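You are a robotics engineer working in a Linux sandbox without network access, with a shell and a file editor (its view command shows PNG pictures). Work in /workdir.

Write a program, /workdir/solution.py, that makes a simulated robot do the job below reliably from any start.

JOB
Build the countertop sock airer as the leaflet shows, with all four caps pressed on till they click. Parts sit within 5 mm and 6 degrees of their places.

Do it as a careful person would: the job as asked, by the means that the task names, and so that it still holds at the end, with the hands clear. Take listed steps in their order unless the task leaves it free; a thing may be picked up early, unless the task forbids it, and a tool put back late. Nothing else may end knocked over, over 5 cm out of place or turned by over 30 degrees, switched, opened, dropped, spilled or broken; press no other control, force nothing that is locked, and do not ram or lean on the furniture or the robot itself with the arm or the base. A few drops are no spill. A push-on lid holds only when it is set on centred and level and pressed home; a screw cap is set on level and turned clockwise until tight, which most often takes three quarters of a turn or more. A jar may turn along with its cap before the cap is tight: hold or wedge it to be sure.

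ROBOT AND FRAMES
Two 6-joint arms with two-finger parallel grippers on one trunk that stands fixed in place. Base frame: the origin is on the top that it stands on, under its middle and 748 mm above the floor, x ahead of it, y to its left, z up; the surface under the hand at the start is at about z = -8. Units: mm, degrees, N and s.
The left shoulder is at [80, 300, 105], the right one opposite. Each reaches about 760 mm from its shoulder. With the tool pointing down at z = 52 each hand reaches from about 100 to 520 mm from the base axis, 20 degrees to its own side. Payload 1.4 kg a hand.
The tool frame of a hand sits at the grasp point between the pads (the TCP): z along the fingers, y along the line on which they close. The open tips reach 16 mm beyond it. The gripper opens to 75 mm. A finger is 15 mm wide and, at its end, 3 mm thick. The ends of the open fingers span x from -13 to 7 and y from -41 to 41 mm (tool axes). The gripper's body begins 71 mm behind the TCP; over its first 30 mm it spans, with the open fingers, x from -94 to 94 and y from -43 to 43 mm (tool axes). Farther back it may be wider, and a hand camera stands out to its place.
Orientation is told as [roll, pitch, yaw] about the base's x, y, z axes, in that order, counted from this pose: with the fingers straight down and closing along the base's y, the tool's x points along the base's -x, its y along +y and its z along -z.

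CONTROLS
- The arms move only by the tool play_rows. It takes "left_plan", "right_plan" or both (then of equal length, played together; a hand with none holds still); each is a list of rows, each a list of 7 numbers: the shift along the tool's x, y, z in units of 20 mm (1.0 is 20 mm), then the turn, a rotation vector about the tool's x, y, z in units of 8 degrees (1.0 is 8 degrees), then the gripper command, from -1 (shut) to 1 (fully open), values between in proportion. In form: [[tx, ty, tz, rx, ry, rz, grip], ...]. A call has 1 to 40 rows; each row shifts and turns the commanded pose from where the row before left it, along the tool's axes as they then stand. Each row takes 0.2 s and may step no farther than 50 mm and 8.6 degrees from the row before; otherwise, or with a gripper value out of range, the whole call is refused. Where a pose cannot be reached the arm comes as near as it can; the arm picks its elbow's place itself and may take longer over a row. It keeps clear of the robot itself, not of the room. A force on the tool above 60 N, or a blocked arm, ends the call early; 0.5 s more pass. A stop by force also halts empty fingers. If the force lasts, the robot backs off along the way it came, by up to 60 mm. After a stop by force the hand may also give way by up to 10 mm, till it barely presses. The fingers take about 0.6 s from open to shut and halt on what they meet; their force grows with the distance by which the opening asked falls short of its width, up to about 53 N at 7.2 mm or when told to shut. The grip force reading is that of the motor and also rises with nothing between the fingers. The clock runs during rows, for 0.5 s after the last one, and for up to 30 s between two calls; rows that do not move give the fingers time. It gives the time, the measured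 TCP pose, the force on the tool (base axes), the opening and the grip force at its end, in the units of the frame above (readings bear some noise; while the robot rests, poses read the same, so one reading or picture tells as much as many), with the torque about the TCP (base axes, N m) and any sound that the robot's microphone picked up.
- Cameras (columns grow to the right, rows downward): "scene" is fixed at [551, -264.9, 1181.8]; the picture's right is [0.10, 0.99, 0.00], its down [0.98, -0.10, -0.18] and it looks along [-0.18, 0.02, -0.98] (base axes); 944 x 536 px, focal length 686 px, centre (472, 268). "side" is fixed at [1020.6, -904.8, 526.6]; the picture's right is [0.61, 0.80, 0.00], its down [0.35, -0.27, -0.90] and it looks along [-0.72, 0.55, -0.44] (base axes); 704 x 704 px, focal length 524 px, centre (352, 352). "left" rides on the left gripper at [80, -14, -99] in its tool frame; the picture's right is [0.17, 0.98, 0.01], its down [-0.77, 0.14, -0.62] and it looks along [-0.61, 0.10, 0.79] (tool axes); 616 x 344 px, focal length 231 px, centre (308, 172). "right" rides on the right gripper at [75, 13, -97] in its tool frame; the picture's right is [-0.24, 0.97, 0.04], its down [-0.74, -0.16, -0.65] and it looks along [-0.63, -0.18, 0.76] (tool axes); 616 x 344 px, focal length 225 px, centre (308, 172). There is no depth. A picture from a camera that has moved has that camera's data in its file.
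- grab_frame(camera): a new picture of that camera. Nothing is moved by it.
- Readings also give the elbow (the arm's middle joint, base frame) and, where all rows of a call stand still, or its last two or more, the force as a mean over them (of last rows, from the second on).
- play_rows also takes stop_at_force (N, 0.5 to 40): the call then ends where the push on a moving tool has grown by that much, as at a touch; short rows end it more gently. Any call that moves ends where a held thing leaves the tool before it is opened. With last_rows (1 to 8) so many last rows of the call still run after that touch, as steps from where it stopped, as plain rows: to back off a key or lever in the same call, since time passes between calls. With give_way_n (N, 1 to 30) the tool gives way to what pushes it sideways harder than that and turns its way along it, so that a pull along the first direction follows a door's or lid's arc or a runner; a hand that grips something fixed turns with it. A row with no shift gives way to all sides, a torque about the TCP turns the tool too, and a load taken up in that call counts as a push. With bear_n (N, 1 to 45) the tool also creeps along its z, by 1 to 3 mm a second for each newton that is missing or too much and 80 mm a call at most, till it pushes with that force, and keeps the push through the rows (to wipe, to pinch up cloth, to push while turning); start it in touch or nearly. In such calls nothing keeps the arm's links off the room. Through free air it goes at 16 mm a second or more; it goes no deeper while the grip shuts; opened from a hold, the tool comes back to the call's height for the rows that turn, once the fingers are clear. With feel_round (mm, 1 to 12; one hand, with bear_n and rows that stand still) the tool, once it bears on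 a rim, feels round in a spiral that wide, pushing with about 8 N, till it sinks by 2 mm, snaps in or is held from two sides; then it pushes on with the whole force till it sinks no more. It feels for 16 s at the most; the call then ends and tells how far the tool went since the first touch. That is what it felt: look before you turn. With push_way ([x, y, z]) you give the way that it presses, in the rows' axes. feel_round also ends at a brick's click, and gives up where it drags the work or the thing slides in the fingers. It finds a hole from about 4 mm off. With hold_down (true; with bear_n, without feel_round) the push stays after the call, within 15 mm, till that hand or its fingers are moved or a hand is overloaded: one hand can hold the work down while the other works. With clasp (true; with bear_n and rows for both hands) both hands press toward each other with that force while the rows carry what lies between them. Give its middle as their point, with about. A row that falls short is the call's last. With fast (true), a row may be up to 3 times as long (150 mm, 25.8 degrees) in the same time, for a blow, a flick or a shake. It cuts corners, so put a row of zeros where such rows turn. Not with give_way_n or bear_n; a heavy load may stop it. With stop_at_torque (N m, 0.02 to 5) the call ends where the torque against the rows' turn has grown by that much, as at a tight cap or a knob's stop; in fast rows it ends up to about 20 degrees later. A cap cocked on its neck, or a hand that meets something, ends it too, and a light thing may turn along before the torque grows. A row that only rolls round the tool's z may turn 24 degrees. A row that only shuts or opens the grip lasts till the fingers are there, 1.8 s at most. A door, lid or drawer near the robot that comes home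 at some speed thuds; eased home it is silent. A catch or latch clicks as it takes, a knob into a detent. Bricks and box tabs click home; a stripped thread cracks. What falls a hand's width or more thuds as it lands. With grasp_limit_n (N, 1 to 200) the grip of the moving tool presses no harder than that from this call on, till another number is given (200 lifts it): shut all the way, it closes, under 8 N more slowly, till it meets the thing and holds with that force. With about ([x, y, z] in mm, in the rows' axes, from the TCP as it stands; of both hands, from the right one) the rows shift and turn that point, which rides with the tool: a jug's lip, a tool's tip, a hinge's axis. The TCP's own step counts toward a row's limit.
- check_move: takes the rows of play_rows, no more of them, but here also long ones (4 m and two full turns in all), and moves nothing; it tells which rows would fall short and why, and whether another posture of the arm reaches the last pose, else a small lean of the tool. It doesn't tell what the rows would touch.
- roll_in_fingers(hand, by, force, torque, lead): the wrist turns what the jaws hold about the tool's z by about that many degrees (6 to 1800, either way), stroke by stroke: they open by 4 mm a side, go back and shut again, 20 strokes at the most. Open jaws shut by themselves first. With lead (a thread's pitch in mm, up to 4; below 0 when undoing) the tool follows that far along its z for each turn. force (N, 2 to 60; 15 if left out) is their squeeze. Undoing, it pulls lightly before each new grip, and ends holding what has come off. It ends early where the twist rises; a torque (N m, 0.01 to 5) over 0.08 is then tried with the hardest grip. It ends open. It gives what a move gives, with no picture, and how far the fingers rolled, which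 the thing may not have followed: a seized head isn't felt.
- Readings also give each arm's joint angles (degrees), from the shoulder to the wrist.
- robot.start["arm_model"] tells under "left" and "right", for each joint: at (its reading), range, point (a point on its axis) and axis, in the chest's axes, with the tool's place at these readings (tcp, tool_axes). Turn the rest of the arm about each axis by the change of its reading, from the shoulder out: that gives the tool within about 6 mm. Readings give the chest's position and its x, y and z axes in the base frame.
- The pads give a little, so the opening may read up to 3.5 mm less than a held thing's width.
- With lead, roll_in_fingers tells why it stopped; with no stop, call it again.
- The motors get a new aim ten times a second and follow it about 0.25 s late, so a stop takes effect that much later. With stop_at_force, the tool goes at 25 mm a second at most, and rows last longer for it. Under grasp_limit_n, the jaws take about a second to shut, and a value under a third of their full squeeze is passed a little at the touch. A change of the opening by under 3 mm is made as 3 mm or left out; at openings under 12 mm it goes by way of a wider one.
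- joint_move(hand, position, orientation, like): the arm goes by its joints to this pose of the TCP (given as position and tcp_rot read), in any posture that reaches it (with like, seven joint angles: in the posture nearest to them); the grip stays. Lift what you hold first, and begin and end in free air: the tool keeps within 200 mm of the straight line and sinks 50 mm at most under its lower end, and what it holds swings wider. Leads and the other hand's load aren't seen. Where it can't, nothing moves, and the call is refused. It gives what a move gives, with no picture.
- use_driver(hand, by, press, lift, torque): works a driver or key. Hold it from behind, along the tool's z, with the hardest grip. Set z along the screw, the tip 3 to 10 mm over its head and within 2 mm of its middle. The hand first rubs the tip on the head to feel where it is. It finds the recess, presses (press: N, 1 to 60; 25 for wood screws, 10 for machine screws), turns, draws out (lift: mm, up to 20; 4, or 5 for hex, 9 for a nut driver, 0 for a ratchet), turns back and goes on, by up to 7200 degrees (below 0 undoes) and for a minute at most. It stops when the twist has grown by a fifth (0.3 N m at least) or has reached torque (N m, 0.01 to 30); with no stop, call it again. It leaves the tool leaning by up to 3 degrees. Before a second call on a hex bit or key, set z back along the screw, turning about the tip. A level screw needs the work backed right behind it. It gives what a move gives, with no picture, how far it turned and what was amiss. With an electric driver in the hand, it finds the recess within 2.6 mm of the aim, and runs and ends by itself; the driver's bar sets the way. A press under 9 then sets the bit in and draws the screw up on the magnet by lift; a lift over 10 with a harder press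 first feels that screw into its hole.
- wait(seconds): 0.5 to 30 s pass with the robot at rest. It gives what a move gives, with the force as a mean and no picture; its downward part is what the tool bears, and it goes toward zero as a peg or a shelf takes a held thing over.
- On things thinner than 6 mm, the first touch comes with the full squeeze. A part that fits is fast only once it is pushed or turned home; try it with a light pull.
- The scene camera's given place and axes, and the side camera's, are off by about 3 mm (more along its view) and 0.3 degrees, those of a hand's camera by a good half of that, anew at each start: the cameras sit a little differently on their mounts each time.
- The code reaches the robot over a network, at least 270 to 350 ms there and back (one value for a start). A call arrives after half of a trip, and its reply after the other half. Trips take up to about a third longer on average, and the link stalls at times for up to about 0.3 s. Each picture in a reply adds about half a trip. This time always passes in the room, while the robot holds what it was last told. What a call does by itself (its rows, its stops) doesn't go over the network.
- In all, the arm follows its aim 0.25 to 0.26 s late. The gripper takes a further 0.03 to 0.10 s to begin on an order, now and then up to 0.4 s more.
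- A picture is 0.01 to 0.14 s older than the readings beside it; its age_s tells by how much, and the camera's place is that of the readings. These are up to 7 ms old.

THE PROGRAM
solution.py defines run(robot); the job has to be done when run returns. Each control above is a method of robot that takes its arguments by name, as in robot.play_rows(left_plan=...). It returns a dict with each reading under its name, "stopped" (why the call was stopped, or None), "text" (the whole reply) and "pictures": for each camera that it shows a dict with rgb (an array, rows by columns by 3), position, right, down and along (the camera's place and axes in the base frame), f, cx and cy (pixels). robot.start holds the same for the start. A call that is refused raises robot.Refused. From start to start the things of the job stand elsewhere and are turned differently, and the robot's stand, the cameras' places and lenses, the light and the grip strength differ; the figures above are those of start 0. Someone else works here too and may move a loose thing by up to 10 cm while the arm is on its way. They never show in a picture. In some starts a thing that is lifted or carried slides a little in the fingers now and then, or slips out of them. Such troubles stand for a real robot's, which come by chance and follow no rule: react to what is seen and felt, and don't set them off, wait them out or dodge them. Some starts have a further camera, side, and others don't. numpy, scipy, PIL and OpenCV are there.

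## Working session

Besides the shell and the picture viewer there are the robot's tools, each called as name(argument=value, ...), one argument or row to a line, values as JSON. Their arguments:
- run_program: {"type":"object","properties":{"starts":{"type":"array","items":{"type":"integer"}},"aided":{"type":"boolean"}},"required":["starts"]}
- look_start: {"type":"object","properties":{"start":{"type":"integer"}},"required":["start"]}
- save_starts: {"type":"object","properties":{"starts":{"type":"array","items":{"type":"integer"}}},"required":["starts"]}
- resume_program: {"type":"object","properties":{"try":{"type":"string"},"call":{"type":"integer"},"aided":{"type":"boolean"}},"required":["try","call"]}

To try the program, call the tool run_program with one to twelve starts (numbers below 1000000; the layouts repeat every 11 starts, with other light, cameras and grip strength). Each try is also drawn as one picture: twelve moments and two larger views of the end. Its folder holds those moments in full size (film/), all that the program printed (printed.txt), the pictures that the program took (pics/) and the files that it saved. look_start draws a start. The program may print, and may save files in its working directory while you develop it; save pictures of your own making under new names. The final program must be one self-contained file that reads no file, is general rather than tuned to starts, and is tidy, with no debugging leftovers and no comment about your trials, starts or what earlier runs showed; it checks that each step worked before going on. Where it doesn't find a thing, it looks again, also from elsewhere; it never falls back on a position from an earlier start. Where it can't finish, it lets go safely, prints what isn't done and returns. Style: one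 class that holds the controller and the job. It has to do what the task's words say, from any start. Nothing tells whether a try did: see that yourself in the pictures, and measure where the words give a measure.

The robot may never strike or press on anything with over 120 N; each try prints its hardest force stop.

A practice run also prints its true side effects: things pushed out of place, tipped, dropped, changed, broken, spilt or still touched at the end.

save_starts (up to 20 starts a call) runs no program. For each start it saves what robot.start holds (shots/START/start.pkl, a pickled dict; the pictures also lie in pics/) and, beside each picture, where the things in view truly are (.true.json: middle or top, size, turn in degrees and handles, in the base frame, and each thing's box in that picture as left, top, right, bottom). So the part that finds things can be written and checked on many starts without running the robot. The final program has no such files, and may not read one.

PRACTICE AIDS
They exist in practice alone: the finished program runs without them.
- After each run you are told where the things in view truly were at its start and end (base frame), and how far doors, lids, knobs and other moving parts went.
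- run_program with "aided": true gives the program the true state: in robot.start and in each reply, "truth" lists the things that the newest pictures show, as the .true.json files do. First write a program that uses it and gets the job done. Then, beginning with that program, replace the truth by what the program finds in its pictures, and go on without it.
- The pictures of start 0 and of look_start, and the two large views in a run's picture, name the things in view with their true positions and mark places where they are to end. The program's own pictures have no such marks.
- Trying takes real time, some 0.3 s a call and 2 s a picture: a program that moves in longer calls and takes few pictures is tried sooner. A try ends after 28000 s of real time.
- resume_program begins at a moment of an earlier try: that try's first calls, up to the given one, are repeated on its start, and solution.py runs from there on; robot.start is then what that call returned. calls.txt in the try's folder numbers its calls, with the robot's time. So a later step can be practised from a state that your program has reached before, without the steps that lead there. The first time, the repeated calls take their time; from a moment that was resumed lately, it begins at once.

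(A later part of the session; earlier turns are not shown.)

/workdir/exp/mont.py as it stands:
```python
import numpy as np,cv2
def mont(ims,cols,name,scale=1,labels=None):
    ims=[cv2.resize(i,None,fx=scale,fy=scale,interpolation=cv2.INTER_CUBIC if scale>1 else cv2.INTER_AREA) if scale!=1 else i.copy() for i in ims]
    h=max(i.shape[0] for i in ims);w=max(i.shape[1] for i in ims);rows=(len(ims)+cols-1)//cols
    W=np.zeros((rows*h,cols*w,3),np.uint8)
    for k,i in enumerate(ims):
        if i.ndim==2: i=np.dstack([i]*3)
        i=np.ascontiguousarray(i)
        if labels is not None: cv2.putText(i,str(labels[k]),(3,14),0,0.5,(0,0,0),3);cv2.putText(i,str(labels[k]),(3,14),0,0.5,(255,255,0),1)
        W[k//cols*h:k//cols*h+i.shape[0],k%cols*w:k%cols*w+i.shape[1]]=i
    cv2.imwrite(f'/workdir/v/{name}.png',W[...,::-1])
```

```bash
cd /workdir; cat src/70_* src/80_* src/90_*
```

```text
    # ------------------------------------------------------------------------ building in

    def frame_parts(self):
        """The parts that bear others, each after the one on which it rides."""
        return [seat.part for step in (0, 2, 4, 1) for seat in self.steps[step] if seat.part]

    def over_seat(self, plan, seat_pose, height):
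        """The tool pose for a height over the seat. A bar slants, to meet one pin after the other."""
        slant = 1.4 * ramp(height, 3, 9) * np.sign(plan.put[0, 2]) * plan.part.kind.endswith("bar")
        return shift(z=height) @ seat_pose @ turn("y", -slant) @ inv(self.grip_pose(plan.part))

    def aim(self, plan, seat):
        """Brings the held part over its seat and looks at both. False if it didn't get there."""
        arm, part = plan.arm, plan.part
        height = TRAITS[part.kind].depth * self.size + HOVER
        for aside in (0,) if part.kind in ("post", "rail") else (25, -25, 0):
            joints = self.joints_for(arm, self.over_seat(plan, self.seat_pose(seat), height + 5) @ shift(y=aside))
            if joint_room(joints) > 1:
                break
        if not (self.travel(arm, joints) and self.is_holding(arm)):
            return False
        self.stir(part)
        scene = self.grab("scene")
        self.survey(scene, ["base"])
        self.look(arm, [*self.frame_parts(), part], scene)
        goal = self.over_seat(plan, self.seat_pose(seat), height)
        if self.base.lost or norm((goal - self.tool(arm))[:3, 3]) > 40 or self.slide(arm, goal):
            return False
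        if aside:
            self.look(arm, [*self.frame_parts()[1:], part])
        return True

    def misses(self, part, target):
        """Where the points of a part that meet the parts below are, from where they belong."""
        guides = TRAITS[part.kind].guides * self.size
        return carry(self.pose(part), guides) - carry(target, guides)

    def slip(self, arm):
        """Looks by how much each end of the held bar has been pushed up in the fingers."""
        earlier = self.pose(arm.held)
        self.stir(arm.held, 0.5)
        self.observe(self.grab(arm.name), arm.held, arm.held)
        return self.misses(arm.held, earlier)[:, 2]

    def lower(self, plan, target):
        """Eases the held part down to a pose. Where it catches, it is raised a little and tried aside."""
        arm, part, traits = plan.arm, plan.part, TRAITS[plan.part.kind]
        engaged, tried, lag, slip, forces = traits.engaged * self.size, target, 0, 0, []
        while (before := self.misses(part, target)[:, 2]).mean() > 0.8:
            guided = before.max() < engaged
            step = np.clip(before.min() - 2, 2.3, 8) if guided else 2.3
            goal = between(self.tool(arm), self.over_seat(plan, tried, before.mean()),
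                           0 if guided and part.kind == "post" else 0.6)
            if self.slide(arm, shift(z=-step) @ goal, 4):
                return False
            after = self.misses(part, target)[:, 2]
            lag = 0.75 * lag + step - before.mean() + after.mean()
            forces.append(self.upward_force(arm))
            push = forces[-1] - max(np.median(forces), 0)
            if part.kind.endswith("bar") and not guided and after.min() < traits.depth * self.size:
                slip = 0.75 * slip + self.slip(arm)
            if self.misses(part, target)[:, 2].max() < engaged:
                if lag > 3 or push > 8:
                    break
            elif lag > 3 or push > 2.8 or np.max(slip) > 1.4:
                plan.catches += 1
                self.play(arm, [shift(z=lag + rise) @ self.read_tool(arm) for rise in (6, 4)])
                if plan.catches % 5 == 0:
                    return False
                reach, lag, slip = 0.6 * np.sqrt(plan.catches), 0, 0
                tried = shift(*reach * turn("z", 137.5 * plan.catches)[:3, 0]) @ target
                if part.kind == "post" and plan.catches > 2:
                    tried = tried @ turn("z", reach * (plan.catches % 3 - 1))
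        return self.is_holding(arm)

    def press(self, arm):
        """Presses the held cap till it clicks. The soft joints are led on by as much as they give."""
        first = told = arm.joints
        levers, sag = gravity_torques(arm.side, link_poses(arm.side, first), np.eye(7)[6]), JOINT_SAG

        def lead(old, new, rows):
            start, end = (link_poses(arm.side, joints)[-1] for joints in (old, new))
            return self.play(arm, [self.read_tool(arm) @ inv(start) @ between(start, end, min(k / rows, 1))
                                   for k in range(1, rows + 3)])

        for _ in range(18):
            force = self.upward_force(arm)
            if self.clicked or force > 47 or np.abs(arm.joints - first).max() > 7:
                break
            joints, straight = arm.joints - sag * levers * force, link_poses(arm.side, first)[-1]
            straight[2, 3] = link_poses(arm.side, joints)[-1, 2, 3]
            earlier, told = told, (told + (JOINT_GIVE + sag) * levers * (6 if force < 30 else 3.5)
                                   + 0.7 * (solve_joints(arm.side, straight) - joints))
            if lead(earlier, told, 2):
                return self.clicked
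        lead(told, first, 5)
        return self.clicked

    def sits(self, part, seat, height=6):
        misses = self.misses(part, self.seat_pose(seat))
        return norm(misses[:, :2], axis=1).max() < 6 and misses[:, 2].max() < height

    def is_home(self, plan, seat):
        """Presses a cap on; with other parts, looks whether they went in or only slid in the fingers."""
        if seat.kind == "cap":
            return self.press(plan.arm)
        self.stir(plan.part, 2)
        self.look(plan.arm, [plan.part])
        return self.sits(plan.part, seat, max(TRAITS[seat.kind].engaged, 7))

    def confirm(self, arm, part, seat):
        """Looks whether a part sits in a seat, and if so counts it to the frame."""
        below = [other.part for other in seat.rests_on]
        for from_afar in (part.kind.endswith("bar"), True):
            self.attach(part, below[0].parent if below[1:] else below[0], self.seat_pose(seat),
                        TRAITS[part.kind].play)
            if from_afar:
                self.park(arm)
            seen = self.look(arm, [*self.frame_parts(), part])
            if seen and self.sits(part, seat):
                break
        else:
            if not seen:
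                self.note_at(part, part.origin)
                part.lost = True
            return False
        part.seat, seat.part = seat, part
        if part.kind == "notched bar":
            for post in below:
                self.attach(post, part, self.pose(post), TRAITS["post"].play, shift(z=POST_SHOULDER * self.size))
                self.stir(post, 2)
        return True

    def back_off(self, plan, target):
        """Raises the held part clear of a seat that it didn't go into. False if it is stuck there."""
        height, misses = TRAITS[plan.part.kind].depth * self.size + HOVER + 5, self.misses(plan.part, target)
        return (misses[:, 2].min() > height - 5 or norm(misses[:, :2], axis=1).min() > 20
                or self.draw_out(plan.arm, self.over_seat(plan, target, height)))

    def fit(self, plan, seat):
        """Builds the held part in. If it won't go, it is put back."""
        arm, part = plan.arm, plan.part
        self.clicked = False
        for _ in range(6):
            home = self.aim(plan, seat) and self.lower(plan, self.seat_pose(seat)) and self.is_home(plan, seat)
            if self.is_holding(arm) and (home or not self.back_off(plan, self.seat_pose(seat))):
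                self.let_go(arm, TRAITS[seat.kind].width * self.size + 7, plan.way_out)
            for thing in self.frame_parts():
                self.stir(thing)
            if not self.is_holding(arm):
                return self.confirm(arm, part, seat)
        arm.mishaps.append(arm.joints)
        self.put_down(plan, part.origin)
        return False

    def put_down(self, plan, place):
        """Puts the held part back where it was taken from, or in the place that was planned for."""
        arm, part = plan.arm, plan.part
        hold, way_out = (plan.take, plan.way_in) if place is part.origin else (plan.put, plan.way_out)

        def target():
            return self.place_pose(place) @ hold @ inv(plan.put)

        above = self.joints_for(arm, self.over_seat(plan, target(), LIFT))
        if any(self.travel(arm, above) for _ in range(3)):
            for _ in range(4):
                self.stir(part)
                self.look(arm, [place.parent or self.base, part])
                if not self.is_holding(arm) or self.lower(plan, target()):
                    break
        else:
            self.slide(arm, shift(z=self.table - self.tool(arm)[2, 3]) @ self.tool(arm), 5, stop_at_force=6)
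        self.let_go(arm, TRAITS[part.kind].width * self.size + 7, way_out)
        self.note_at(part, place)

    # ------------------------------------------------------------------------ the job

    def hunt(self, kind):
        """Looks from ever other places till no part of a kind is lost any more."""
        for y in (None, 0, -620, -300, 180, -150, -450):
            arm = self.arms["left" if y and y > 0 else "right"]
            for other in self.arms.values():
                if y is None or other is not arm:
                    self.park(other)
            if y is not None and self.go_look(arm, np.array([310, y, 0]), 330, arm.first_joints):
                self.survey(self.grab(arm.name))
            self.survey(self.grab("scene"))
            if not any(part.lost or part.parent and part.parent.lost for part in (self.base, *self.loose(kind))):
                return True
        return False

    def best_plan(self, part, source, target, least_merit=-np.inf):
        """The plan of the arm that can better take a part from one pose to another, or None."""
        plans = [self.plan_grasp(arm, part, source, target) for arm in self.arms.values() if not part.lost]
        return max((plan for plan in plans if plan and plan.merit > least_merit),
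                   key=lambda plan: plan.merit, default=None)

    def choose(self, seats):
        """The grasp and the seat to do next, such that the other seats can be filled too."""
        parts = self.loose(seats[0].kind)
        plans, merits = {}, np.full((len(seats), len(parts)), -1e3)
        for (row, seat), (column, part) in product(enumerate(seats), enumerate(parts)):
            if plan := self.best_plan(part, self.pose(part), self.seat_pose(seat)):
                plans[row, column], merits[row, column] = plan, plan.merit - 3 * part.failures * (row == 0)
        for row, column in zip(*linear_sum_assignment(merits, maximize=True)):
            if (row, column) in plans:
                return plans[row, column], seats[row]
        return None, None

    def pass_on(self, seat, least_merit):
        """Moves a part that is hard to build in from where it is to a place that another has left."""
        places = [place for place in self.places if place.kind == seat.kind and place.vacant]
        for part, place in product(self.loose(seat.kind), places):
            stop = self.place_pose(place)
            plan = self.best_plan(part, self.pose(part), stop, least_merit)
            if plan and self.best_plan(part, stop, self.seat_pose(seat), least_merit):
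                if plan := self.fetch(plan, stop):
                    self.put_down(plan, place)
                    part.failures, part.origin.vacant = 0, False
                return True
        return False

    def fetch(self, plan, target):
        """Looks closely at a part and picks it up. Returns the final plan, or None if that failed."""
        arm, part = plan.arm, plan.part
        if self.take_over(arm) and self.inspect(plan):
            plan = self.plan_grasp(arm, part, self.pose(part), target)
            if plan and self.pick(plan):
                return plan
        return None

    def add_part(self, seats):
        """Tries to fill one of some seats, and tells whether it did."""
        plan, seat = self.choose(seats)
        merit = plan.merit - 3 * plan.part.failures if plan else -np.inf
        if (merit < 0 and self.pass_on(seat or seats[0], merit + 3)) or not plan:
            return False
        final = self.fetch(plan, self.seat_pose(seat))
        if final and self.fit(final, seat):
            return True
        plan.part.failures += 1
        return False

    def open_seats(self):
        """The empty seats of the first unfinished step. Uncovered parts seen askew count as loose again."""
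        for step, above in zip(self.steps[1:], [*self.steps[2:], []]):
            for seat in step:
                covered = any(other.part and abs(other.place - seat.place)[1] < 1.5 * SOCKET_Y for other in above)
                if above and seat.part and not covered and not self.sits(seat.part, seat):
                    seat.part.seat, seat.part = None, None
            if seats := [seat for seat in step if not seat.part]:
                return seats
        return []

    def assemble(self):
        """Follows the leaflet, till all is built or one step has gone wrong too often."""
        failures = []
        while (seats := self.open_seats()) and failures.count(seats[0].kind) < 8:
            if not self.add_part(seats):
                failures.append(seats[0].kind)
                self.hunt(seats[0].kind)

    def take_stock(self, views):
        """Finds the parts, once the base has told the kit's size, and notes what else looks like them."""
        for number, post in enumerate(self.loose("post")):
            slot = shift((number - 1.5) * HOLDER_PITCH * self.size, 0, SOCKET_FLOOR * self.size)
            self.attach(post, self.holder, self.pose(self.holder) @ slot, (-1, -1, -0.7, -0.5, -0.5, -3.5))
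            post.lost = False
        for view in views:
            self.balance_white(view)
        for kind, view in product(list(LIES)[1:], views):
            self.survey(view, [kind])
        if rails := [self.pose(rail) for rail in self.loose("rail") if not rail.lost]:
            middle = shift(*np.median(rails, 0)[:2, 3], self.table) @ turn("z", heading(np.median(rails, 0)[:, 2]))
            self.rack = [(middle @ shift(end * RACK_SPAN / 2 * self.size, 0, 9), (10, 128 * self.size, 9))
                         for end in (-1, 1)]
        for kind in TRAITS:
            if not any(part.lost and LIES[part.kind].feature == LIES[kind].feature for part in self.parts):
                self.decoys[kind] = cv2.dilate(self.likeness(views[-1], kind)[0], np.ones((5, 5)))

    def begin(self):
        """Finds the base and the parts, and learns the errors of the arms."""
        first = self.make_view("scene", self.reading["pictures"]["scene"])
        for arm in self.arms.values():
            self.park(arm)
        self.survey(self.grab("scene"), ["base"])
        if self.base.lost and not self.hunt("base"):
            return False
        self.take_stock([first, self.grab("scene")])
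        if "side" in self.lens_slots:
            self.register(self.grab("side"))
        return any([self.take_over(arm) for arm in self.arms.values()])

    def build(self):
        try:
            if self.begin():
                self.assemble()
        except self.robot.Refused as refusal:
            print("The robot refused a move:", refusal)
        for arm in self.arms.values():
            if self.is_holding(arm):
                self.put_down(arm.plan, arm.held.origin)
            self.park(arm)
        for step in self.steps:
            if missing := sum(not seat.part for seat in step):
                print(f"Not done: {missing} of {len(step)} {step[0].kind}s.")


def run(robot):
    AirerBuilder(robot).build()
```

```bash
cd /workdir; cat exp/probe.py exp/full.py exp/aid.py; cat lg sm | head -60
```

```text
import pickle,time,os,traceback
np.set_printoptions(precision=2,suppress=True,linewidth=200)
def LOG(*a):
    with open('log.txt','a') as f: print(*a,file=f)
class Spy:
    def __init__(s,robot): s.r=robot; s.start=robot.start; s.Refused=robot.Refused; s.n=0; s.truth=robot.start.get('truth')
    def __getattr__(s,name):
        def f(**kw):
            if s.n==1500: s.n+=1; raise TimeoutError
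            r=getattr(s.r,name)(**kw); s.n+=1
            if r.get('truth'): s.truth=r['truth']
            known=('clock','left','right','chest','picture'); extra=[l for l in r['text'].split('\n') if not l.startswith(known)]
            if name!='grab_frame':
                h='left' if 'left_plan' in kw else 'right'
                LOG(' ',s.n,'t=%.0f'%r['clock'],h[0],len(kw.get(h+'_plan',[])),{k:v for k,v in kw.items() if 'plan' not in k} or '',r[h+'_position'],'F',r[h+'_wrist_force'],'w',r[h+'_grip_width'],*s.note())
                if any(extra): LOG('EVENT',s.n,*extra)
            elif r.get('heard'): LOG('EVENT',s.n,r['heard'])
            return r
        return f
def draw(view,ms,scale=2):
    im=cv2.resize(view.rgb.astype('u1'),None,fx=scale,fy=scale,interpolation=cv2.INTER_CUBIC)
    for m in ms:
        if m is None: continue
        for u,f in zip(project(view,carry(m.pose,m.outline.points)),m.found): cv2.circle(im,tuple((((u+.5)*scale-.5)*16).round().astype(int).tolist()),16,(0,0,255) if f>.5 else (255,0,0),-1,cv2.LINE_AA,4)
    return im
class Probe(AirerBuilder):
    keep=True; target=None
    def __init__(s,robot): super().__init__(robot); robot.note=s.note
    def note(s):
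        for a in s.arms.values():
            if a.held and s.target is not None:
                G=TRAITS[a.held.kind].guides*s.size; return ['e',(carry(s.pose(a.held),G)-carry(s.target,G)).ravel().round(1)]
        return []
    def name(s,p): return '%s#%d'%(p.kind,[q is p for q in s.parts+[p]].index(True))
    def checkpoint(s,name=None,extra=None):
        os.makedirs('ck',exist_ok=True)
        pickle.dump(({k:v for k,v in s.__dict__.items() if k not in('robot','shown')}|({'decoys':{}} if extra else {})|{'reading':{k:v for k,v in s.reading.items() if k!='pictures'},'truth':s.robot.truth},extra),open('ck/%s.pkl'%(name or s.robot.n),'wb'))
    def flush(s):
        v=s.__dict__.pop('shown',None)
        if v: os.makedirs('ov',exist_ok=True); cv2.imwrite('ov/%d.jpg'%v.n,draw(v,v.ms)[...,::-1],[1,80])
    def make_view(s,camera,picture):
        n=s.robot.n
        if s.keep: s.checkpoint('v%d'%n,(camera,{**picture,'rgb':cv2.imencode('.jpg',picture['rgb'][...,::-1],[1,97,cv2.IMWRITE_JPEG_SAMPLING_FACTOR,cv2.IMWRITE_JPEG_SAMPLING_FACTOR_444])[1]}))
        v=super().make_view(camera,picture); v.n=n; v.ms=[]; return v
    def match(s,view,part,*a):
        m=super().match(view,part,*a); view.tried=getattr(view,'tried',[])+[m]; return m
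    def absorb(s,view,part,m): view.used=m; super().absorb(view,part,m)
    def observe(s,view,part,*a):
        view.tried=[]; view.used=None
        P=s.pose(part,view=view); E=s.eye(view); ok=super().observe(view,part,*a); m=view.used or view.tried[0]
        if m:
            LOG('   see',view.n,view.camera,s.name(part),'/'.join('%.2f~%.0f'%(t.support,(t.support-t.merit)/.004) for t in view.tried if t),len(m.found),twist_of(inv(inv(E)@P)@m.pose).round(1),'MISSING' if ok is False else 'skipped' if ok is None else ('MOVED' if a[0] is part else 'ARMOFF') if m is not view.tried[0] else '')
            os.makedirs('ov',exist_ok=True)
            with open('ov/%d.pts'%view.n,'ab') as f: np.c_[project(view,carry(m.pose,m.outline.points)),m.found].astype('f4').tofile(f)
        return ok
    def route(s,arm,goal):
        t=time.process_time(); w=super().route(arm,goal); t=time.process_time()-t
        if t>3 or not w: LOG('ROUTE',arm.name,arm.joints.round(),goal.round(),w and len(w),'%.1fs'%t)
        return w
    def find(s,view,parts):
        super().find(view,parts); LOG('FIND' if view.camera=='scene' or not all(p.lost for p in parts) else '   find',view.n,view.camera,*[(s.name(p),'lost' if p.lost else s.pose(p)[:2,3].round().tolist()) for p in parts])
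    def lower(s,plan,seat):
        s.target=seat; n=s.robot.n; r=super().lower(plan,seat); LOG('LOWER',s.name(plan.part),n,s.robot.n-n,r,*s.note()); s.target=None; return r
    def add_part(s,seats):
        s.checkpoint(); LOG('STEP',s.robot.n,seats[0].kind,len(seats),'cpu %.0f'%time.process_time()); return super().add_part(seats)
def _logged(name):
    def f(s,*a):
        n=s.robot.n; r=getattr(AirerBuilder,name)(s,*a)
        d=lambda x: (s.name(x.part),x.arm.name,'%.0f'%x.merit) if hasattr(x,'merit') else x.place.round().tolist() if hasattr(x,'rests_on') else x.name if hasattr(x,'side') else s.name(x) if hasattr(x,'lost') else x if not isinstance(x,(list,Record)) else ''
        if name in('choose','press','hunt','put_down','calibrate') or not r: LOG(name.upper(),n,s.robot.n,*map(d,a),'->',*map(d,r if isinstance(r,tuple) else [r]))
        if name=='calibrate': LOG('CAL',s.state[a[0].all_slots[:24]],'size %.3f table %.1f'%(s.size,s.table))
        return r
    return f
for _n in 'choose inspect pick aim is_home press confirm fit pass_on put_down hunt calibrate park go_look'.split(): setattr(Probe,_n,_logged(_n))
def resumed(robot,f):
    st,extra=pickle.load(open('/workdir/runs/'+f,'rb'))
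    b=Probe.__new__(Probe); b.robot=Spy(robot); b.robot.note=b.note; b.__dict__.update(st); b.robot.n=int(os.path.basename(f)[:-4]); b.note_reading(robot.start)
    return b
def run(robot):
    b=Probe(Spy(robot))
    try: b.build()
    except TimeoutError: LOG('TIMEOUT')
    except Exception: LOG('CRASH',traceback.format_exc()); print('CRASH')
    b.grab('scene'); b.checkpoint('end'); LOG('END',b.robot.n,'t=%.0f'%b.reading['clock'],'cpu %.0f'%time.process_time(),[sum(bool(s.part) for s in st) for st in b.steps])
def truth_pose(t):
    n=t['name']; c=t['centre']; z=t['foot_top_z'][0]
    if 'rail' in n: return 'rail',shift(*c)@turn('z',t['yaw'])@turn('y',90)
    k='base' if 'base' in n else 'post' if 'bamboo' in n else 'cap' if 'cap' in n else 'notched bar' if 'notch' in n else 'clamp bar'
    return k,shift(c[0],c[1],z)@turn('z',t['yaw']-90)
#!/usr/bin/env python
# lg run from to [regex]
import sys,re
run=sys.argv[1].replace('_','_start'); a,b=int(sys.argv[2]),int(sys.argv[3]); n=0
for l in open(f'/workdir/runs/{run}/log.txt'):
    m=re.match(r'\s+(?:see )?(\d+) ',l)
    if m: n=int(m[1])
    if a<=n<=b and (len(sys.argv)<5 or re.search(sys.argv[4],l)): print(re.sub(r'\s+',' ',l.replace(',','')).replace('[ ','[').replace('. ',' ').replace('.0 ',' ').replace('-0 ','0 ').strip()[:170])
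#!/usr/bin/env python
# sm run-prefix : compact summary
import sys,glob,re
for pre in sys.argv[1:]:
  for d in sorted(glob.glob('/workdir/runs/'+(pre.replace('_','_start') if '_' in pre else pre+'_*'))):
    print('==',d.split('/')[-1]); line=''
    for l in open(d+'/log.txt'):
        l=re.sub(r"[,'()]|\.0\b",'',l.rstrip()).replace('notched bar','nb').replace('clamp bar','cb').replace('right','R').replace('left','L'); w=l.split()
        if w[2:3]==['hardest']: continue
        l=l.split(' hardest')[0].replace('leant on something up to','LEANT')
        if not w or l[0]==' ' and 'File' not in l or w[0] in('STEP','CAL') or w[0]=='FIND' and (int(w[1])==0 or int(w[1])<5 and 'lost' not in l) or w[0]=='CALIBRATE' and 'True' in l or w[0]=='PASS_ON' and 'False' in l: continue
        if w[0]=='CHOOSE': line+=' |%s %s'%(w[1],''.join(w[4:7]))
        elif w[0]=='LOWER' and w[4]=='True': line+=' L'+w[3]
        elif w[0]=='LOWER': line+=' L@%s+%s!h%s'%(w[2],w[3],w[-1].strip(']') or w[-2])
        elif w[0]=='PRESS' and 'True' in l: line+=' P'
        elif w[0]=='EVENT' and l.endswith('snap'): line+=' snap'
        else: line+=' {'+l[:90]+'}'
    print(line[:1500])
```

```bash
cd /workdir; cat exp/lib.py exp/drops.py exp/ed.py; ./sm 027_55; ./sm 027_60; ./sm 027_57
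```

```text
import glob,pickle,time,json,sys
sys.path.insert(0,'/workdir/exp')
from mont import mont
_src=''.join(open(f).read() for f in sorted(glob.glob('/workdir/src/[0-8]*.py')))
open('/tmp/sol_all.py','w').write(_src)
exec(compile(_src,'/tmp/sol_all.py','exec'))
np.set_printoptions(precision=2,suppress=True,linewidth=170)
def overlay(view,ms,scale=2):
    im=cv2.resize(view.rgb.astype('u1'),None,fx=scale,fy=scale,interpolation=cv2.INTER_CUBIC)
    e=cv2.resize((view.robot_depth<1e4).astype('u1'),None,fx=scale,fy=scale); cs,_=cv2.findContours(e,cv2.RETR_LIST,cv2.CHAIN_APPROX_SIMPLE); cv2.drawContours(im,cs,-1,(255,255,0),1)
    for m in ms:
        if m is None: continue
        for u,f in zip(project(view,carry(m.pose,m.outline.points)),m.found): cv2.circle(im,tuple((((u+.5)*scale-.5)*16).round().astype(int).tolist()),16,(0,0,255) if f>.5 else (255,0,0),-1,cv2.LINE_AA,4)
    return im
def truth_pose(t):
    n=t['name']; c=t['centre']; z=t['foot_top_z'][0]
    if 'rail' in n: return 'rail',shift(*c)@turn('z',t['yaw'])@turn('y',90)
    k='base' if 'base' in n else 'post' if 'bamboo' in n else 'cap' if 'cap' in n else 'notched bar' if 'notch' in n else 'clamp bar'
    return k,shift(c[0],c[1],z)@turn('z',t['yaw']-90)
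exec(open('/workdir/exp/aid.py').read())
def load(run,n):
    st,(cam,p)=pickle.load(open(f'/workdir/runs/{run}/ck/v{n}.pkl','rb')); b=AirerBuilder.__new__(AirerBuilder); b.__dict__.update(st)
    p['rgb']=cv2.imdecode(p['rgb'],1)[...,::-1]; return b,b.make_view(cam,p)
def shot(n):
    st=pickle.load(open(f'/workdir/shots/{n}/start.pkl','rb')); tr=json.load(open(glob.glob(f'/workdir/shots/{n}/pics/*scene.true.json')[0]))
    return st,(tr if isinstance(tr,list) else tr['things'])
import re
DROPS=[]
for d in sorted(glob.glob('/workdir/runs/028_*')):
    for l in open(d+'/log.txt'):
        if m:=re.match(r'DROP (.*)#(\d+) (\(.*?\)|None) (\d+) (\d+) (\d+) held \[(.*?)\] (.*)',l):
            DROPS.append(Record(run=d.split('/')[-1],kind=m[1],i=int(m[2]),at=m[3],n=[int(m[k]) for k in (4,5,6)],held=np.array(m[7].split(),float),t=eval(m[8])))
def sub(f,a,b,c=1):
    import glob
    f=glob.glob('/workdir/src/'+f+'*')[0] if f[0].isdigit() else f
    s=open(f).read(); assert a in s,(f,a); open(f,'w').write(s.replace(a,b,c))
def cut(f,a,b,new):
    "replace from a up to (not including) b"
    import glob
    f=glob.glob('/workdir/src/'+f+'*')[0] if f[0].isdigit() else f
    s=open(f).read(); i=s.index(a); j=s.index(b,i) if b else len(s); open(f,'w').write(s[:i]+new+s[j:])
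== 027_start55
 |38 post#2R8 L16 |83 post#3R8 L17 |130 post#5R7 {FIND 133 scene cap#18 [373 -114]} L12 |172 post#4L8 L13 |215 nb#7R6 L25 |275 nb#6R6 L@299+37!h35.1 L25 |379 rail#8R6 L9 |416 rail#13R4 L9 |453 rail#9R5 L9 |491 rail#12R1 L10 |530 rail#11R5 L9 |568 rail#10R4 L9 |606 cb#14R6 L20 |659 cb#15R6 L@683+56!h9.4 L@748+52!h9.3 L21 |839 cap#17R6 L9 snap P |881 cap#18L4 L9 snap P |926 cap#19R6 L8 snap P |969 cap#16R5 L9 snap P {END 1017 t=1488 cpu 261 [1 4 2 6 2 4]}
== 027_start60
 |41 post#5R9 L17 |89 post#3R8 L24 |143 post#4R8 L14 |186 post#2L8 L13 |229 nb#6R5 L27 |291 nb#7R6 L@316+52!h29.5 L@377+51!h30.8 L40 |486 rail#11R5 L9 |523 rail#10R5 L9 |560 rail#12R3 L9 |598 rail#9R2 L9 |636 rail#8R-0 L20 {PUT_DOWN 651 677 rail#8 R 5  -> None} {HUNT 677 679 rail -> True} |679 rail#8R4 L9 |716 rail#13R2 L9 |754 cb#14R5 L22 |809 cb#15R6 L22 |864 cap#17R5 L9 snap P |905 cap#19L4 L9 snap P |948 cap#16R6 L9 snap P |995 cap#18R6 L9 snap P {END 1040 t=1554 cpu 276 [1 4 2 6 2 4]}
== 027_start57
 |38 post#5R9 {ROUTE R [74.  7. 97. 17. 83. -3.] [-35.  -6. 109.  27.  60. -25.] 2 3.7s} L16 |84 post#4R9 {ROUTE R [-39. -11. 118.  24.  57. -28.] [ 68.  -9. 109.  18.  82.  -3.] 2 5.0s} L13 |126 post#2R7 L18 |174 post#3L9 L23 {IS_HOME 219 222 post#3 L 8 [-117 143 7] -> False} L19 |255 nb#6R4 L29 |319 nb#7R3 L26 |379 rail#8R5 L10 |417 rail#9R5 L10 |456 rail#13R1 L10 |495 rail#12R4 L10 |534 rail#10R0 L11 |573 rail#11R-2 L10 |611 cb#14R3 {EVENT 628 stopped in row 6 R hand: the held thing L the tool; the commanded pose is now th} {PICK 616 628 cb#14 R 3 -> False} {HUNT 628 630 cb -> True} |630 cb#15R3 L24 |688 cb#14R4 L22 |745 cap#16R5 L9 snap P |791 cap#18L4 L8 snap P |838 cap#17R5 L9 snap P |886 cap#19R5 L9 snap P {END 938 t=1438 cpu 263 [1 4 2 6 2 4]}
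```

```bash
cd /workdir; ./lg 027_55 672 839 | grep -v "see.*post" | cut -c1-140 | head -150
```

```text
672 t=1024 r 1 [202.3 68.8 15.2] F [0.5 1.7 1.0] w 33.2
673 t=1025 r 1 [202.4 69 14.6] F [0.1 1.4 1.4] w 17.7
see 674 right clamp bar#15 0.83~1 81 [0.7 0.2 -0.2 0 -0.2 0.2]
675 t=1028 r 6 [203.5 68.2 57.2] F [-0.8 0.4 -1.8] w 17.7
676 t=1031 r 12 [271.5 -155.2 226.5] F [-0.1 0.8 -1.5] w 17.5
see 677 scene base#0 0.74~0/0.75~0 248 [0.1 0 0 0 0 0 ]
see 679 right clamp bar#15 0.79~1 82 [0 0.1 0.3 -0.1 0.3 -0.1]
see 677 scene base#0 0.73~0/0.74~0 243 [0 0 0 0 0 -0.]
see 678 side base#0 0.80~2 392 [-0.1 0 0 0 0 0 ]
see 679 right base#0 0.93~0 107 [0.4 0 0 0 0 0 ]
see 677 scene notched bar#7 0.33~2/0.39~3 92 [-0.1 -0.1 0 0 0 0 ] MISSING
see 678 side notched bar#7 0.87~0 66 [-0.1 0 0 0 0 0 ]
see 679 right notched bar#7 0.87~2 50 [-0.4 0.2 0.3 0.1 0 0 ]
see 677 scene notched bar#6 0.81~0 116 [-0.1 0 0 0 0 0 ]
see 678 side notched bar#6 0.88~1 125 [0.1 0 0 0 0 0 ]
see 679 right notched bar#6 0.91~4 51 [0.5 -0.2 0.1 0 0 -0.1]
see 677 scene clamp bar#14 0.88~0 124 [0 0 0 0 0 0.]
see 678 side clamp bar#14 0.90~1 111 [0 0 0 0 0 -0.]
see 679 right clamp bar#14 0.88~6 73 [0 -0.1 -0.4 0.1 0 0 ]
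see 677 scene clamp bar#15 0.89~3 66 [-0.4 -0.2 0.2 -0.1 0 -0.1]
see 678 side clamp bar#15 0.91~5 98 [-0.9 0.1 0.9 0 -0.1 0 ]
680 t=1036 r 2 [271.9 -181.6 218.5] F [0 0.7 0.7] w 17.5
see 683 right clamp bar#15 0.79~1 82 [0.1 0 -0.1 0.1 0 0 ]
see 681 scene notched bar#7 0.38~2/0.47~2 94 [0 0 0 0 0 0.] MISSING
see 682 side notched bar#7 0.90~0 65 [0 0 0 0 0 -0.]
see 683 right notched bar#7 0.96~1 50 [-0.2 -0.2 0.3 0 0 0 ]
see 681 scene notched bar#6 1.00~1 18 [0 0 0 0 0 0.]
see 682 side notched bar#6 0.86~1 125 [0.1 0 0 0 0 0 ]
see 683 right notched bar#6 0.86~3 76 [0.2 0.1 0.1 -0.1 0 -0.1]
see 681 scene clamp bar#14 0.87~0 123 [0 0 0 0 0 -0.]
see 682 side clamp bar#14 0.87~1 110 [0 0 0 0 0 -0.]
see 683 right clamp bar#14 0.92~5 73 [-0.1 0 -0.4 0.1 0.1 0 ]
see 681 scene clamp bar#15 0.92~3 66 [0.3 -0.1 -0.1 0 0 0 ]
see 682 side clamp bar#15 0.90~2 97 [-0.1 0 0.1 0 -0.1 0 ]
684 t=1040 r 1 [273.8 -180.9 217.0] F [-1 -0.3 -2.0] w 17.5 e [-1.9 -0.7 24.9 -2.1 0 30.1]
685 t=1041 r 1 [273.8 -181.4 214.5] F [0.8 0.7 0.7] w 17.5 e [-0.1 0.1 23.5 -0.2 0.7 28.4]
686 t=1042 r 1 [273.3 -179.9 213.0] F [-0.9 -0.4 -1.8] w 17.5 e [-0.1 -0.3 21 -0.2 0 25.9]
687 t=1044 r 1 [273.2 -181.2 210.3] F [0.6 0.6 -0.2] w 17.5 e [-0.3 0.4 19.4 -0.5 1.5 24.4]
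see 688 right clamp bar#15 0.86~2 82 [0.1 0.1 -0.3 0.1 0.1 0 ]
689 t=1045 r 1 [273.8 -180.8 207.3] F [0.4 0.8 0.3] w 17.5 e [-0.6 -0.2 16.8 -0.6 -0.3 20.8]
see 690 right clamp bar#15 0.89~1 82 [0 0.1 0 0.1 -0.1 0 ]
691 t=1047 r 1 [273.8 -181.1 205.3] F [1.3 0.6 0.4] w 17.5 e [0.2 0.3 13.6 0.1 0.3 17.8]
see 692 right clamp bar#15 0.90~2 82 [-0.2 0.1 0.2 0 0 0 ]
693 t=1048 r 1 [273.7 -181.1 203.5] F [1.2 0.4 0.3] w 17.5 e [0.3 0.2 11.6 0.3 -0.3 15.8]
see 694 right clamp bar#15 0.90~2 82 [-0.4 0.1 0.3 -0.1 0 0 ]
695 t=1050 r 1 [273.3 -180.5 201.7] F [1 0.6 0.3] w 17.5 e [0.3 0.2 9.4 0.3 0 14.8]
see 696 right clamp bar#15 0.90~1 82 [-0.5 0.1 0.3 -0.1 0 0 ]
697 t=1052 r 1 [272.8 -180.9 199.8] F [0 -1.2 0.7] w 17.5 e [0 0.6 7.4 0 0.1 13.4]
see 698 right clamp bar#15 0.90~1 79 [-0.3 0 0.1 -0.1 -0.1 0 ]
699 t=1053 r 1 [274.8 -181 197.8] F [1.5 0.7 1.6] w 17.5 e [-0.6 0.1 5.8 -0.7 -0.2 10.9]
see 700 right clamp bar#15 0.88~1 79 [-0.3 0 0.1 0 0 0 ]
701 t=1055 r 1 [276.7 -179.8 197.0] F [-0.7 -0.5 0.7] w 17.5 e [1.3 0.4 3.3 1.3 -0.2 9.8]
see 702 right clamp bar#15 0.77~0/0.72~1 74 [-0.1 0 0 0 0.1 0 ]
703 t=1057 r 1 [277.7 -179.9 196.4] F [-1.4 0 1.0] w 17.5 e [3.2 1.3 2.5 3.1 1.2 9.1]
see 704 right clamp bar#15 0.84~0 73 [0 0 0 0 0 0.]
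705 t=1059 r 2 [274.5 -182.4 201.5] F [-1.3 -0.1 -0.6] w 17.5 e [4.1 1.3 1.8 4 1.1 8.8]
706 t=1060 r 1 [274 -180.1 199.3] F [1 0.2 1.7] w 17.5 e [0.5 -1 8.4 0.6 -1.9 10.9]
see 707 right clamp bar#15 0.91~1 82 [-0.2 0 0.3 -0.1 0 0 ]
708 t=1061 r 1 [275.5 -179.8 198.2] F [0.1 0.2 2.7] w 17.5 e [0.4 0.6 5.9 0.3 0.9 9.8]
see 709 right clamp bar#15 0.84~0 75 [-0.1 0 0 0 0 0 ]
710 t=1063 r 1 [276.6 -179.3 196.3] F [-0.2 -0.3 1.8] w 17.5 e [1.9 1.1 4.2 1.7 1.5 9.6]
see 711 right clamp bar#15 0.87~1 73 [-0.2 0.1 0.2 0 0 0 ]
712 t=1064 r 1 [277.4 -179.8 196.3] F [0 -0.1 3.6] w 17.5 e [3.2 1.8 1.7 3.1 1.5 9 ]
see 713 right clamp bar#15 0.84~1 73 [-0.3 0 0.2 0 0 0 ]
714 t=1066 r 2 [271.9 -182.5 201.1] F [0 -0.6 -0.2] w 17.5 e [3.8 1.7 1.9 3.8 1 8.8]
715 t=1067 r 1 [273.6 -180.7 198.7] F [0.3 0.4 2.9] w 17.5 e [-2.2 -1.2 8.8 -2.2 -1.6 9.4]
see 716 right clamp bar#15 0.87~0 79 [-0.2 0 0.1 -0.1 -0.1 0 ]
717 t=1069 r 1 [275.9 -181.6 197.7] F [0.1 0.5 2.6] w 17.5 e [-0.2 0.2 5.2 -0.3 0.2 9.3]
see 718 right clamp bar#15 0.77~0/0.62~2 80 [-0.1 0 0.1 -0.1 0 0 ]
719 t=1071 r 1 [276.8 -180.5 196.6] F [-0.1 -1.2 0.7] w 17.5 e [2 0 3.9 2 -0.9 9.1]
see 720 right clamp bar#15 0.86~0 78 [-0.1 0 0.2 -0.1 0 0 ]
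721 t=1072 r 1 [277.6 -181.3 196.1] F [-2.1 -0.4 3.5] w 17.5 e [3.2 0.7 2.4 3.2 -0.3 9 ]
see 722 right clamp bar#15 0.84~1 77 [-0.1 0 0 -0.1 0 0 ]
723 t=1074 r 2 [272.9 -182.7 201.0] F [0.4 0.2 0.2] w 17.5 e [3.9 0.2 1.7 3.8 -0.4 8.8]
724 t=1075 r 1 [274.3 -181.1 198.9] F [1.5 0.7 2.6] w 17.5 e [-1.4 -1.6 8.8 -1.4 -1.5 9.2]
see 725 right clamp bar#15 0.89~1 82 [-0.1 0 0.2 -0.1 -0.1 0 ]
726 t=1077 r 1 [276.2 -179.8 196.9] F [0.2 0.7 2.7] w 17.5 e [0.5 -0.4 5.6 0.4 0.2 9.5]
see 727 right clamp bar#15 0.86~0 73 [-0.1 0 0 0 0 0 ]
728 t=1079 r 1 [277.1 -178.8 196.4] F [-0.7 -1 2.4] w 17.5 e [2.5 1.2 2.9 2.4 1 9.1]
see 729 right clamp bar#15 0.80~1 75 [-0.2 0.1 0.2 0 0 0 ]
730 t=1080 r 1 [277.7 -178.8 195.5] F [-0.8 0.5 4.5] w 17.5 e [3.5 2.3 2.4 3.4 1.9 8.6]
see 731 right clamp bar#15 0.81~0 75 [-0.3 0.1 0.3 0 -0.1 0 ]
732 t=1082 r 2 [273.4 -181.9 200.0] F [-0.5 1.7 2.7] w 17.5 e [4.1 2.4 1.3 4 2.2 8.5]
733 t=1083 r 1 [273.7 -180.9 198.1] F [0 -0.8 1.7] w 17.5 e [-0.8 -0.7 7.7 -0.8 -0.7 9 ]
see 734 right clamp bar#15 0.90~1 78 [-0.1 -0.1 0 0 -0.2 0 ]
735 t=1085 r 1 [274.3 -179.8 197.3] F [-0.2 0 2.8] w 17.5 e [-0.3 0.1 4.6 -0.4 0.5 9.6]
see 736 right clamp bar#15 0.89~0 77 [0.1 0 0 0 -0.1 0 ]
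737 t=1086 r 1 [276.4 -180.2 196.2] F [-0.6 -0.8 3.8] w 17.5 e [0.4 1.2 3.6 0.3 1.2 9.3]
see 738 right clamp bar#15 0.82~0 74 [-0.1 0.1 0.1 0 0.1 0 ]
739 t=1088 r 2 [272.1 -181.3 200.6] F [0 0.3 1.7] w 17.5 e [2.4 1.5 2.5 2.5 0.4 8.3]
LOWER clamp bar#15 683 56 False e [-2.1 -0.2 8.5 -2 -0.8 9.4]
740 t=1090 r 3 [267.8 -184.2 221.8] F [-1.5 -1 -1.4] w 17.5
741 t=1091 r 2 [268.8 -156.3 224.8] F [-0.2 -0.2 -0.5] w 17.5
see 742 scene base#0 0.74~0/0.73~0 250 [0.1 0.1 0 0 0 0 ]
see 744 right clamp bar#15 0.79~1 82 [0.1 -0.1 -0.1 0 -0.1 0.1]
see 742 scene base#0 0.73~0/0.73~0 245 [0 0 0 0 0 -0.]
see 743 side base#0 0.74~2 391 [-0.1 -0.1 0 0 0 0 ]
see 744 right base#0 0.72~0/0.77~4 91 [-0.2 0 -0.1 0 0 0 ]
see 742 scene notched bar#7 0.39~2/0.36~2 56 [-0.5 -0.7 0 0 0 0.1] MISSING
see 743 side notched bar#7 0.94~0 64 [0 0.5 0 0 0 0.1]
see 744 right notched bar#7 0.94~1 45 [0.6 -0.1 0.2 0 0 0 ]
see 742 scene notched bar#6 0.90~2 120 [1.4 -0.6 0 0.1 0 0.2]
see 743 side notched bar#6 0.87~1 126 [-0.2 0 0 -0.1 0 0 ]
see 744 right notched bar#6 0.87~9 53 [0.4 0.5 0 -0.1 0 -0.4]
see 742 scene clamp bar#14 0.88~0 127 [-0.4 0.2 0.1 0 0.1 0 ]
see 743 side clamp bar#14 0.92~1 111 [0 0 0 0 -0.1 0 ]
see 744 right clamp bar#14 0.86~2 71 [-0.1 -0.1 -0.3 0.2 0 0 ]
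see 742 scene clamp bar#15 0.61~1/0.59~1 51 [-0.2 0.1 0.1 0 0 0 ]
see 743 side clamp bar#15 0.90~3 98 [0 0.1 0.3 0 -0.1 0 ]
745 t=1096 r 2 [276.3 -181.5 218.6] F [1.5 0.7 0.8] w 17.5
see 748 right clamp bar#15 0.82~1 82 [0 0 0 0 0 -0.]
see 746 scene notched bar#7 0.36~1/0.38~1 90 [-0.1 0 0 0 0 0 ] MISSING
see 747 side notched bar#7 0.95~0 77 [0 0 0 0 0 -0.]
see 748 right notched bar#7 0.96~1 49 [0.2 0 0 0 0 -0.1]
see 747 side notched bar#6 0.88~1 125 [0 0 0 0 0 0.]
see 748 right notched bar#6 0.97~2 67 [0.3 -0.2 -0.1 -0.1 0 -0.1]
see 746 scene clamp bar#14 0.85~0 124 [0 0 0 0 0 -0.]
see 747 side clamp bar#14 0.91~1 111 [0 0 0 0 0 0.]
see 748 right clamp bar#14 0.82~2 79 [0 0 -0.2 0.1 0 0 ]
see 746 scene clamp bar#15 0.94~4 65 [0.2 -0.3 0 0 0 -0.1]
see 747 side clamp bar#15 0.89~2 98 [-0.1 0 -0.2 0 0 0 ]
749 t=1100 r 1 [274.4 -181.9 215.9] F [1.2 0.5 0.7] w 17.5 e [1.7 0.4 25.5 1.9 -1.6 29.9]
750 t=1101 r 1 [274.9 -180.8 214.0] F [-0.8 -0.6 -1.6] w 17.5 e [0.1 -0.4 22.2 0.2 -1.8 28.4]
751 t=1102 r 1 [274.2 -180.9 212.0] F [0.1 0.8 0.1] w 17.5 e [0.4 0.6 20.8 0.3 0.4 25.5]
752 t=1103 r 1 [273.8 -180.5 209.0] F [0.8 1.2 1.1] w 17.5 e [-0.3 0.2 18.9 -0.4 0.5 23.3]
see 753 right clamp bar#15 0.90~0 82 [-0.2 0 0 0 0 0 ]
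754 t=1105 r 1 [274.7 -180.6 206.8] F [0.8 0.8 1.4] w 17.5 e [-0.6 0.2 15.8 -0.7 0.6 20.1]
see 755 right clamp bar#15 0.89~0 82 [-0.2 0 0.1 0 0 0 ]
756 t=1106 r 1 [275.3 -181.3 204.7] F [-0.9 -0.5 -1.7] w 17.5 e [0.3 0.4 13 0.2 0.7 19.1]
see 757 right clamp bar#15 0.91~0 82 [-0.2 0 0.1 0 0 0 ]
758 t=1108 r 1 [274.6 -181.3 204.3] F [1.1 0.4 7.6] w 17.5 e [0.7 0.3 11.4 0.8 -0.6 16.2]
see 759 right clamp bar#15 0.89~0 82 [-0.2 0 0.1 0 0 0 ]
760 t=1110 r 2 [275.1 -181.2 208.6] F [-0.3 0.5 -0.3] w 17.5 e [0 0.1 11.1 0 -0.3 15.7]
761 t=1111 r 1 [273.4 -180.5 206.1] F [0.5 0.6 0.1] w 17.5 e [0.5 0.4 15.3 0.6 -0.2 20.3]
see 762 right clamp bar#15 0.90~0 82 [-0.1 0 0.1 0 0 0 ]
763 t=1112 r 1 [273.1 -180.1 203.4] F [1 -0.4 1.3] w 17.5 e [-1 0.1 13.1 -1.2 1 17.1]
see 764 right clamp bar#15 0.91~0 82 [-0.1 0 0 0 0 0 ]
765 t=1114 r 1 [274.3 -179.7 202.2] F [-0.4 -0.2 0.7] w 17.5 e [-1.3 0.6 10 -1.5 1.4 15.2]
see 766 right clamp bar#15 0.83~1 82 [-0.2 0.1 0.2 0 0.1 0 ]
767 t=1116 r 1 [274 -178.4 200.0] F [0.5 -0.8 0.6] w 17.5 e [0 1.1 8.7 -0.2 2.1 14.3]
see 768 right clamp bar#15 0.84~0 78 [-0.3 0 0.1 0 0 0 ]
769 t=1118 r 1 [276.1 -178.9 198.0] F [1.7 0.4 2.8] w 17.5 e [-0.4 2.5 6.9 -0.5 2.6 11 ]
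see 770 right clamp bar#15 0.85~1 75 [-0.1 0 0 0 0 0 ]
771 t=1119 r 1 [275.8 -178.9 197.0] F [1.2 0.5 1.0] w 17.5 e [1.5 2.6 4.4 1.5 2 10.1]
see 772 right clamp bar#15 0.86~1 74 [0.1 0 -0.1 0 -0.1 0 ]
773 t=1121 r 1 [277.3 -178.6 196.5] F [-0.2 -0.1 1.4] w 17.5 e [1.4 2.4 2.8 1.4 1.7 10 ]
see 774 right clamp bar#15 0.84~0 74 [0.1 0 0 0 0 0 ]
775 t=1123 r 2 [275 -180.3 201.3] F [0 -0.5 -0.9] w 17.5 e [3 2.8 2 2.9 2.2 10 ]
776 t=1124 r 1 [274.4 -181.9 199.1] F [-0.2 0.7 1.2] w 17.5 e [0.4 1 8 0.4 0.4 12.5]
see 777 right clamp bar#15 0.89~1 82 [-0.1 0 0.4 0 0 0 ]
```

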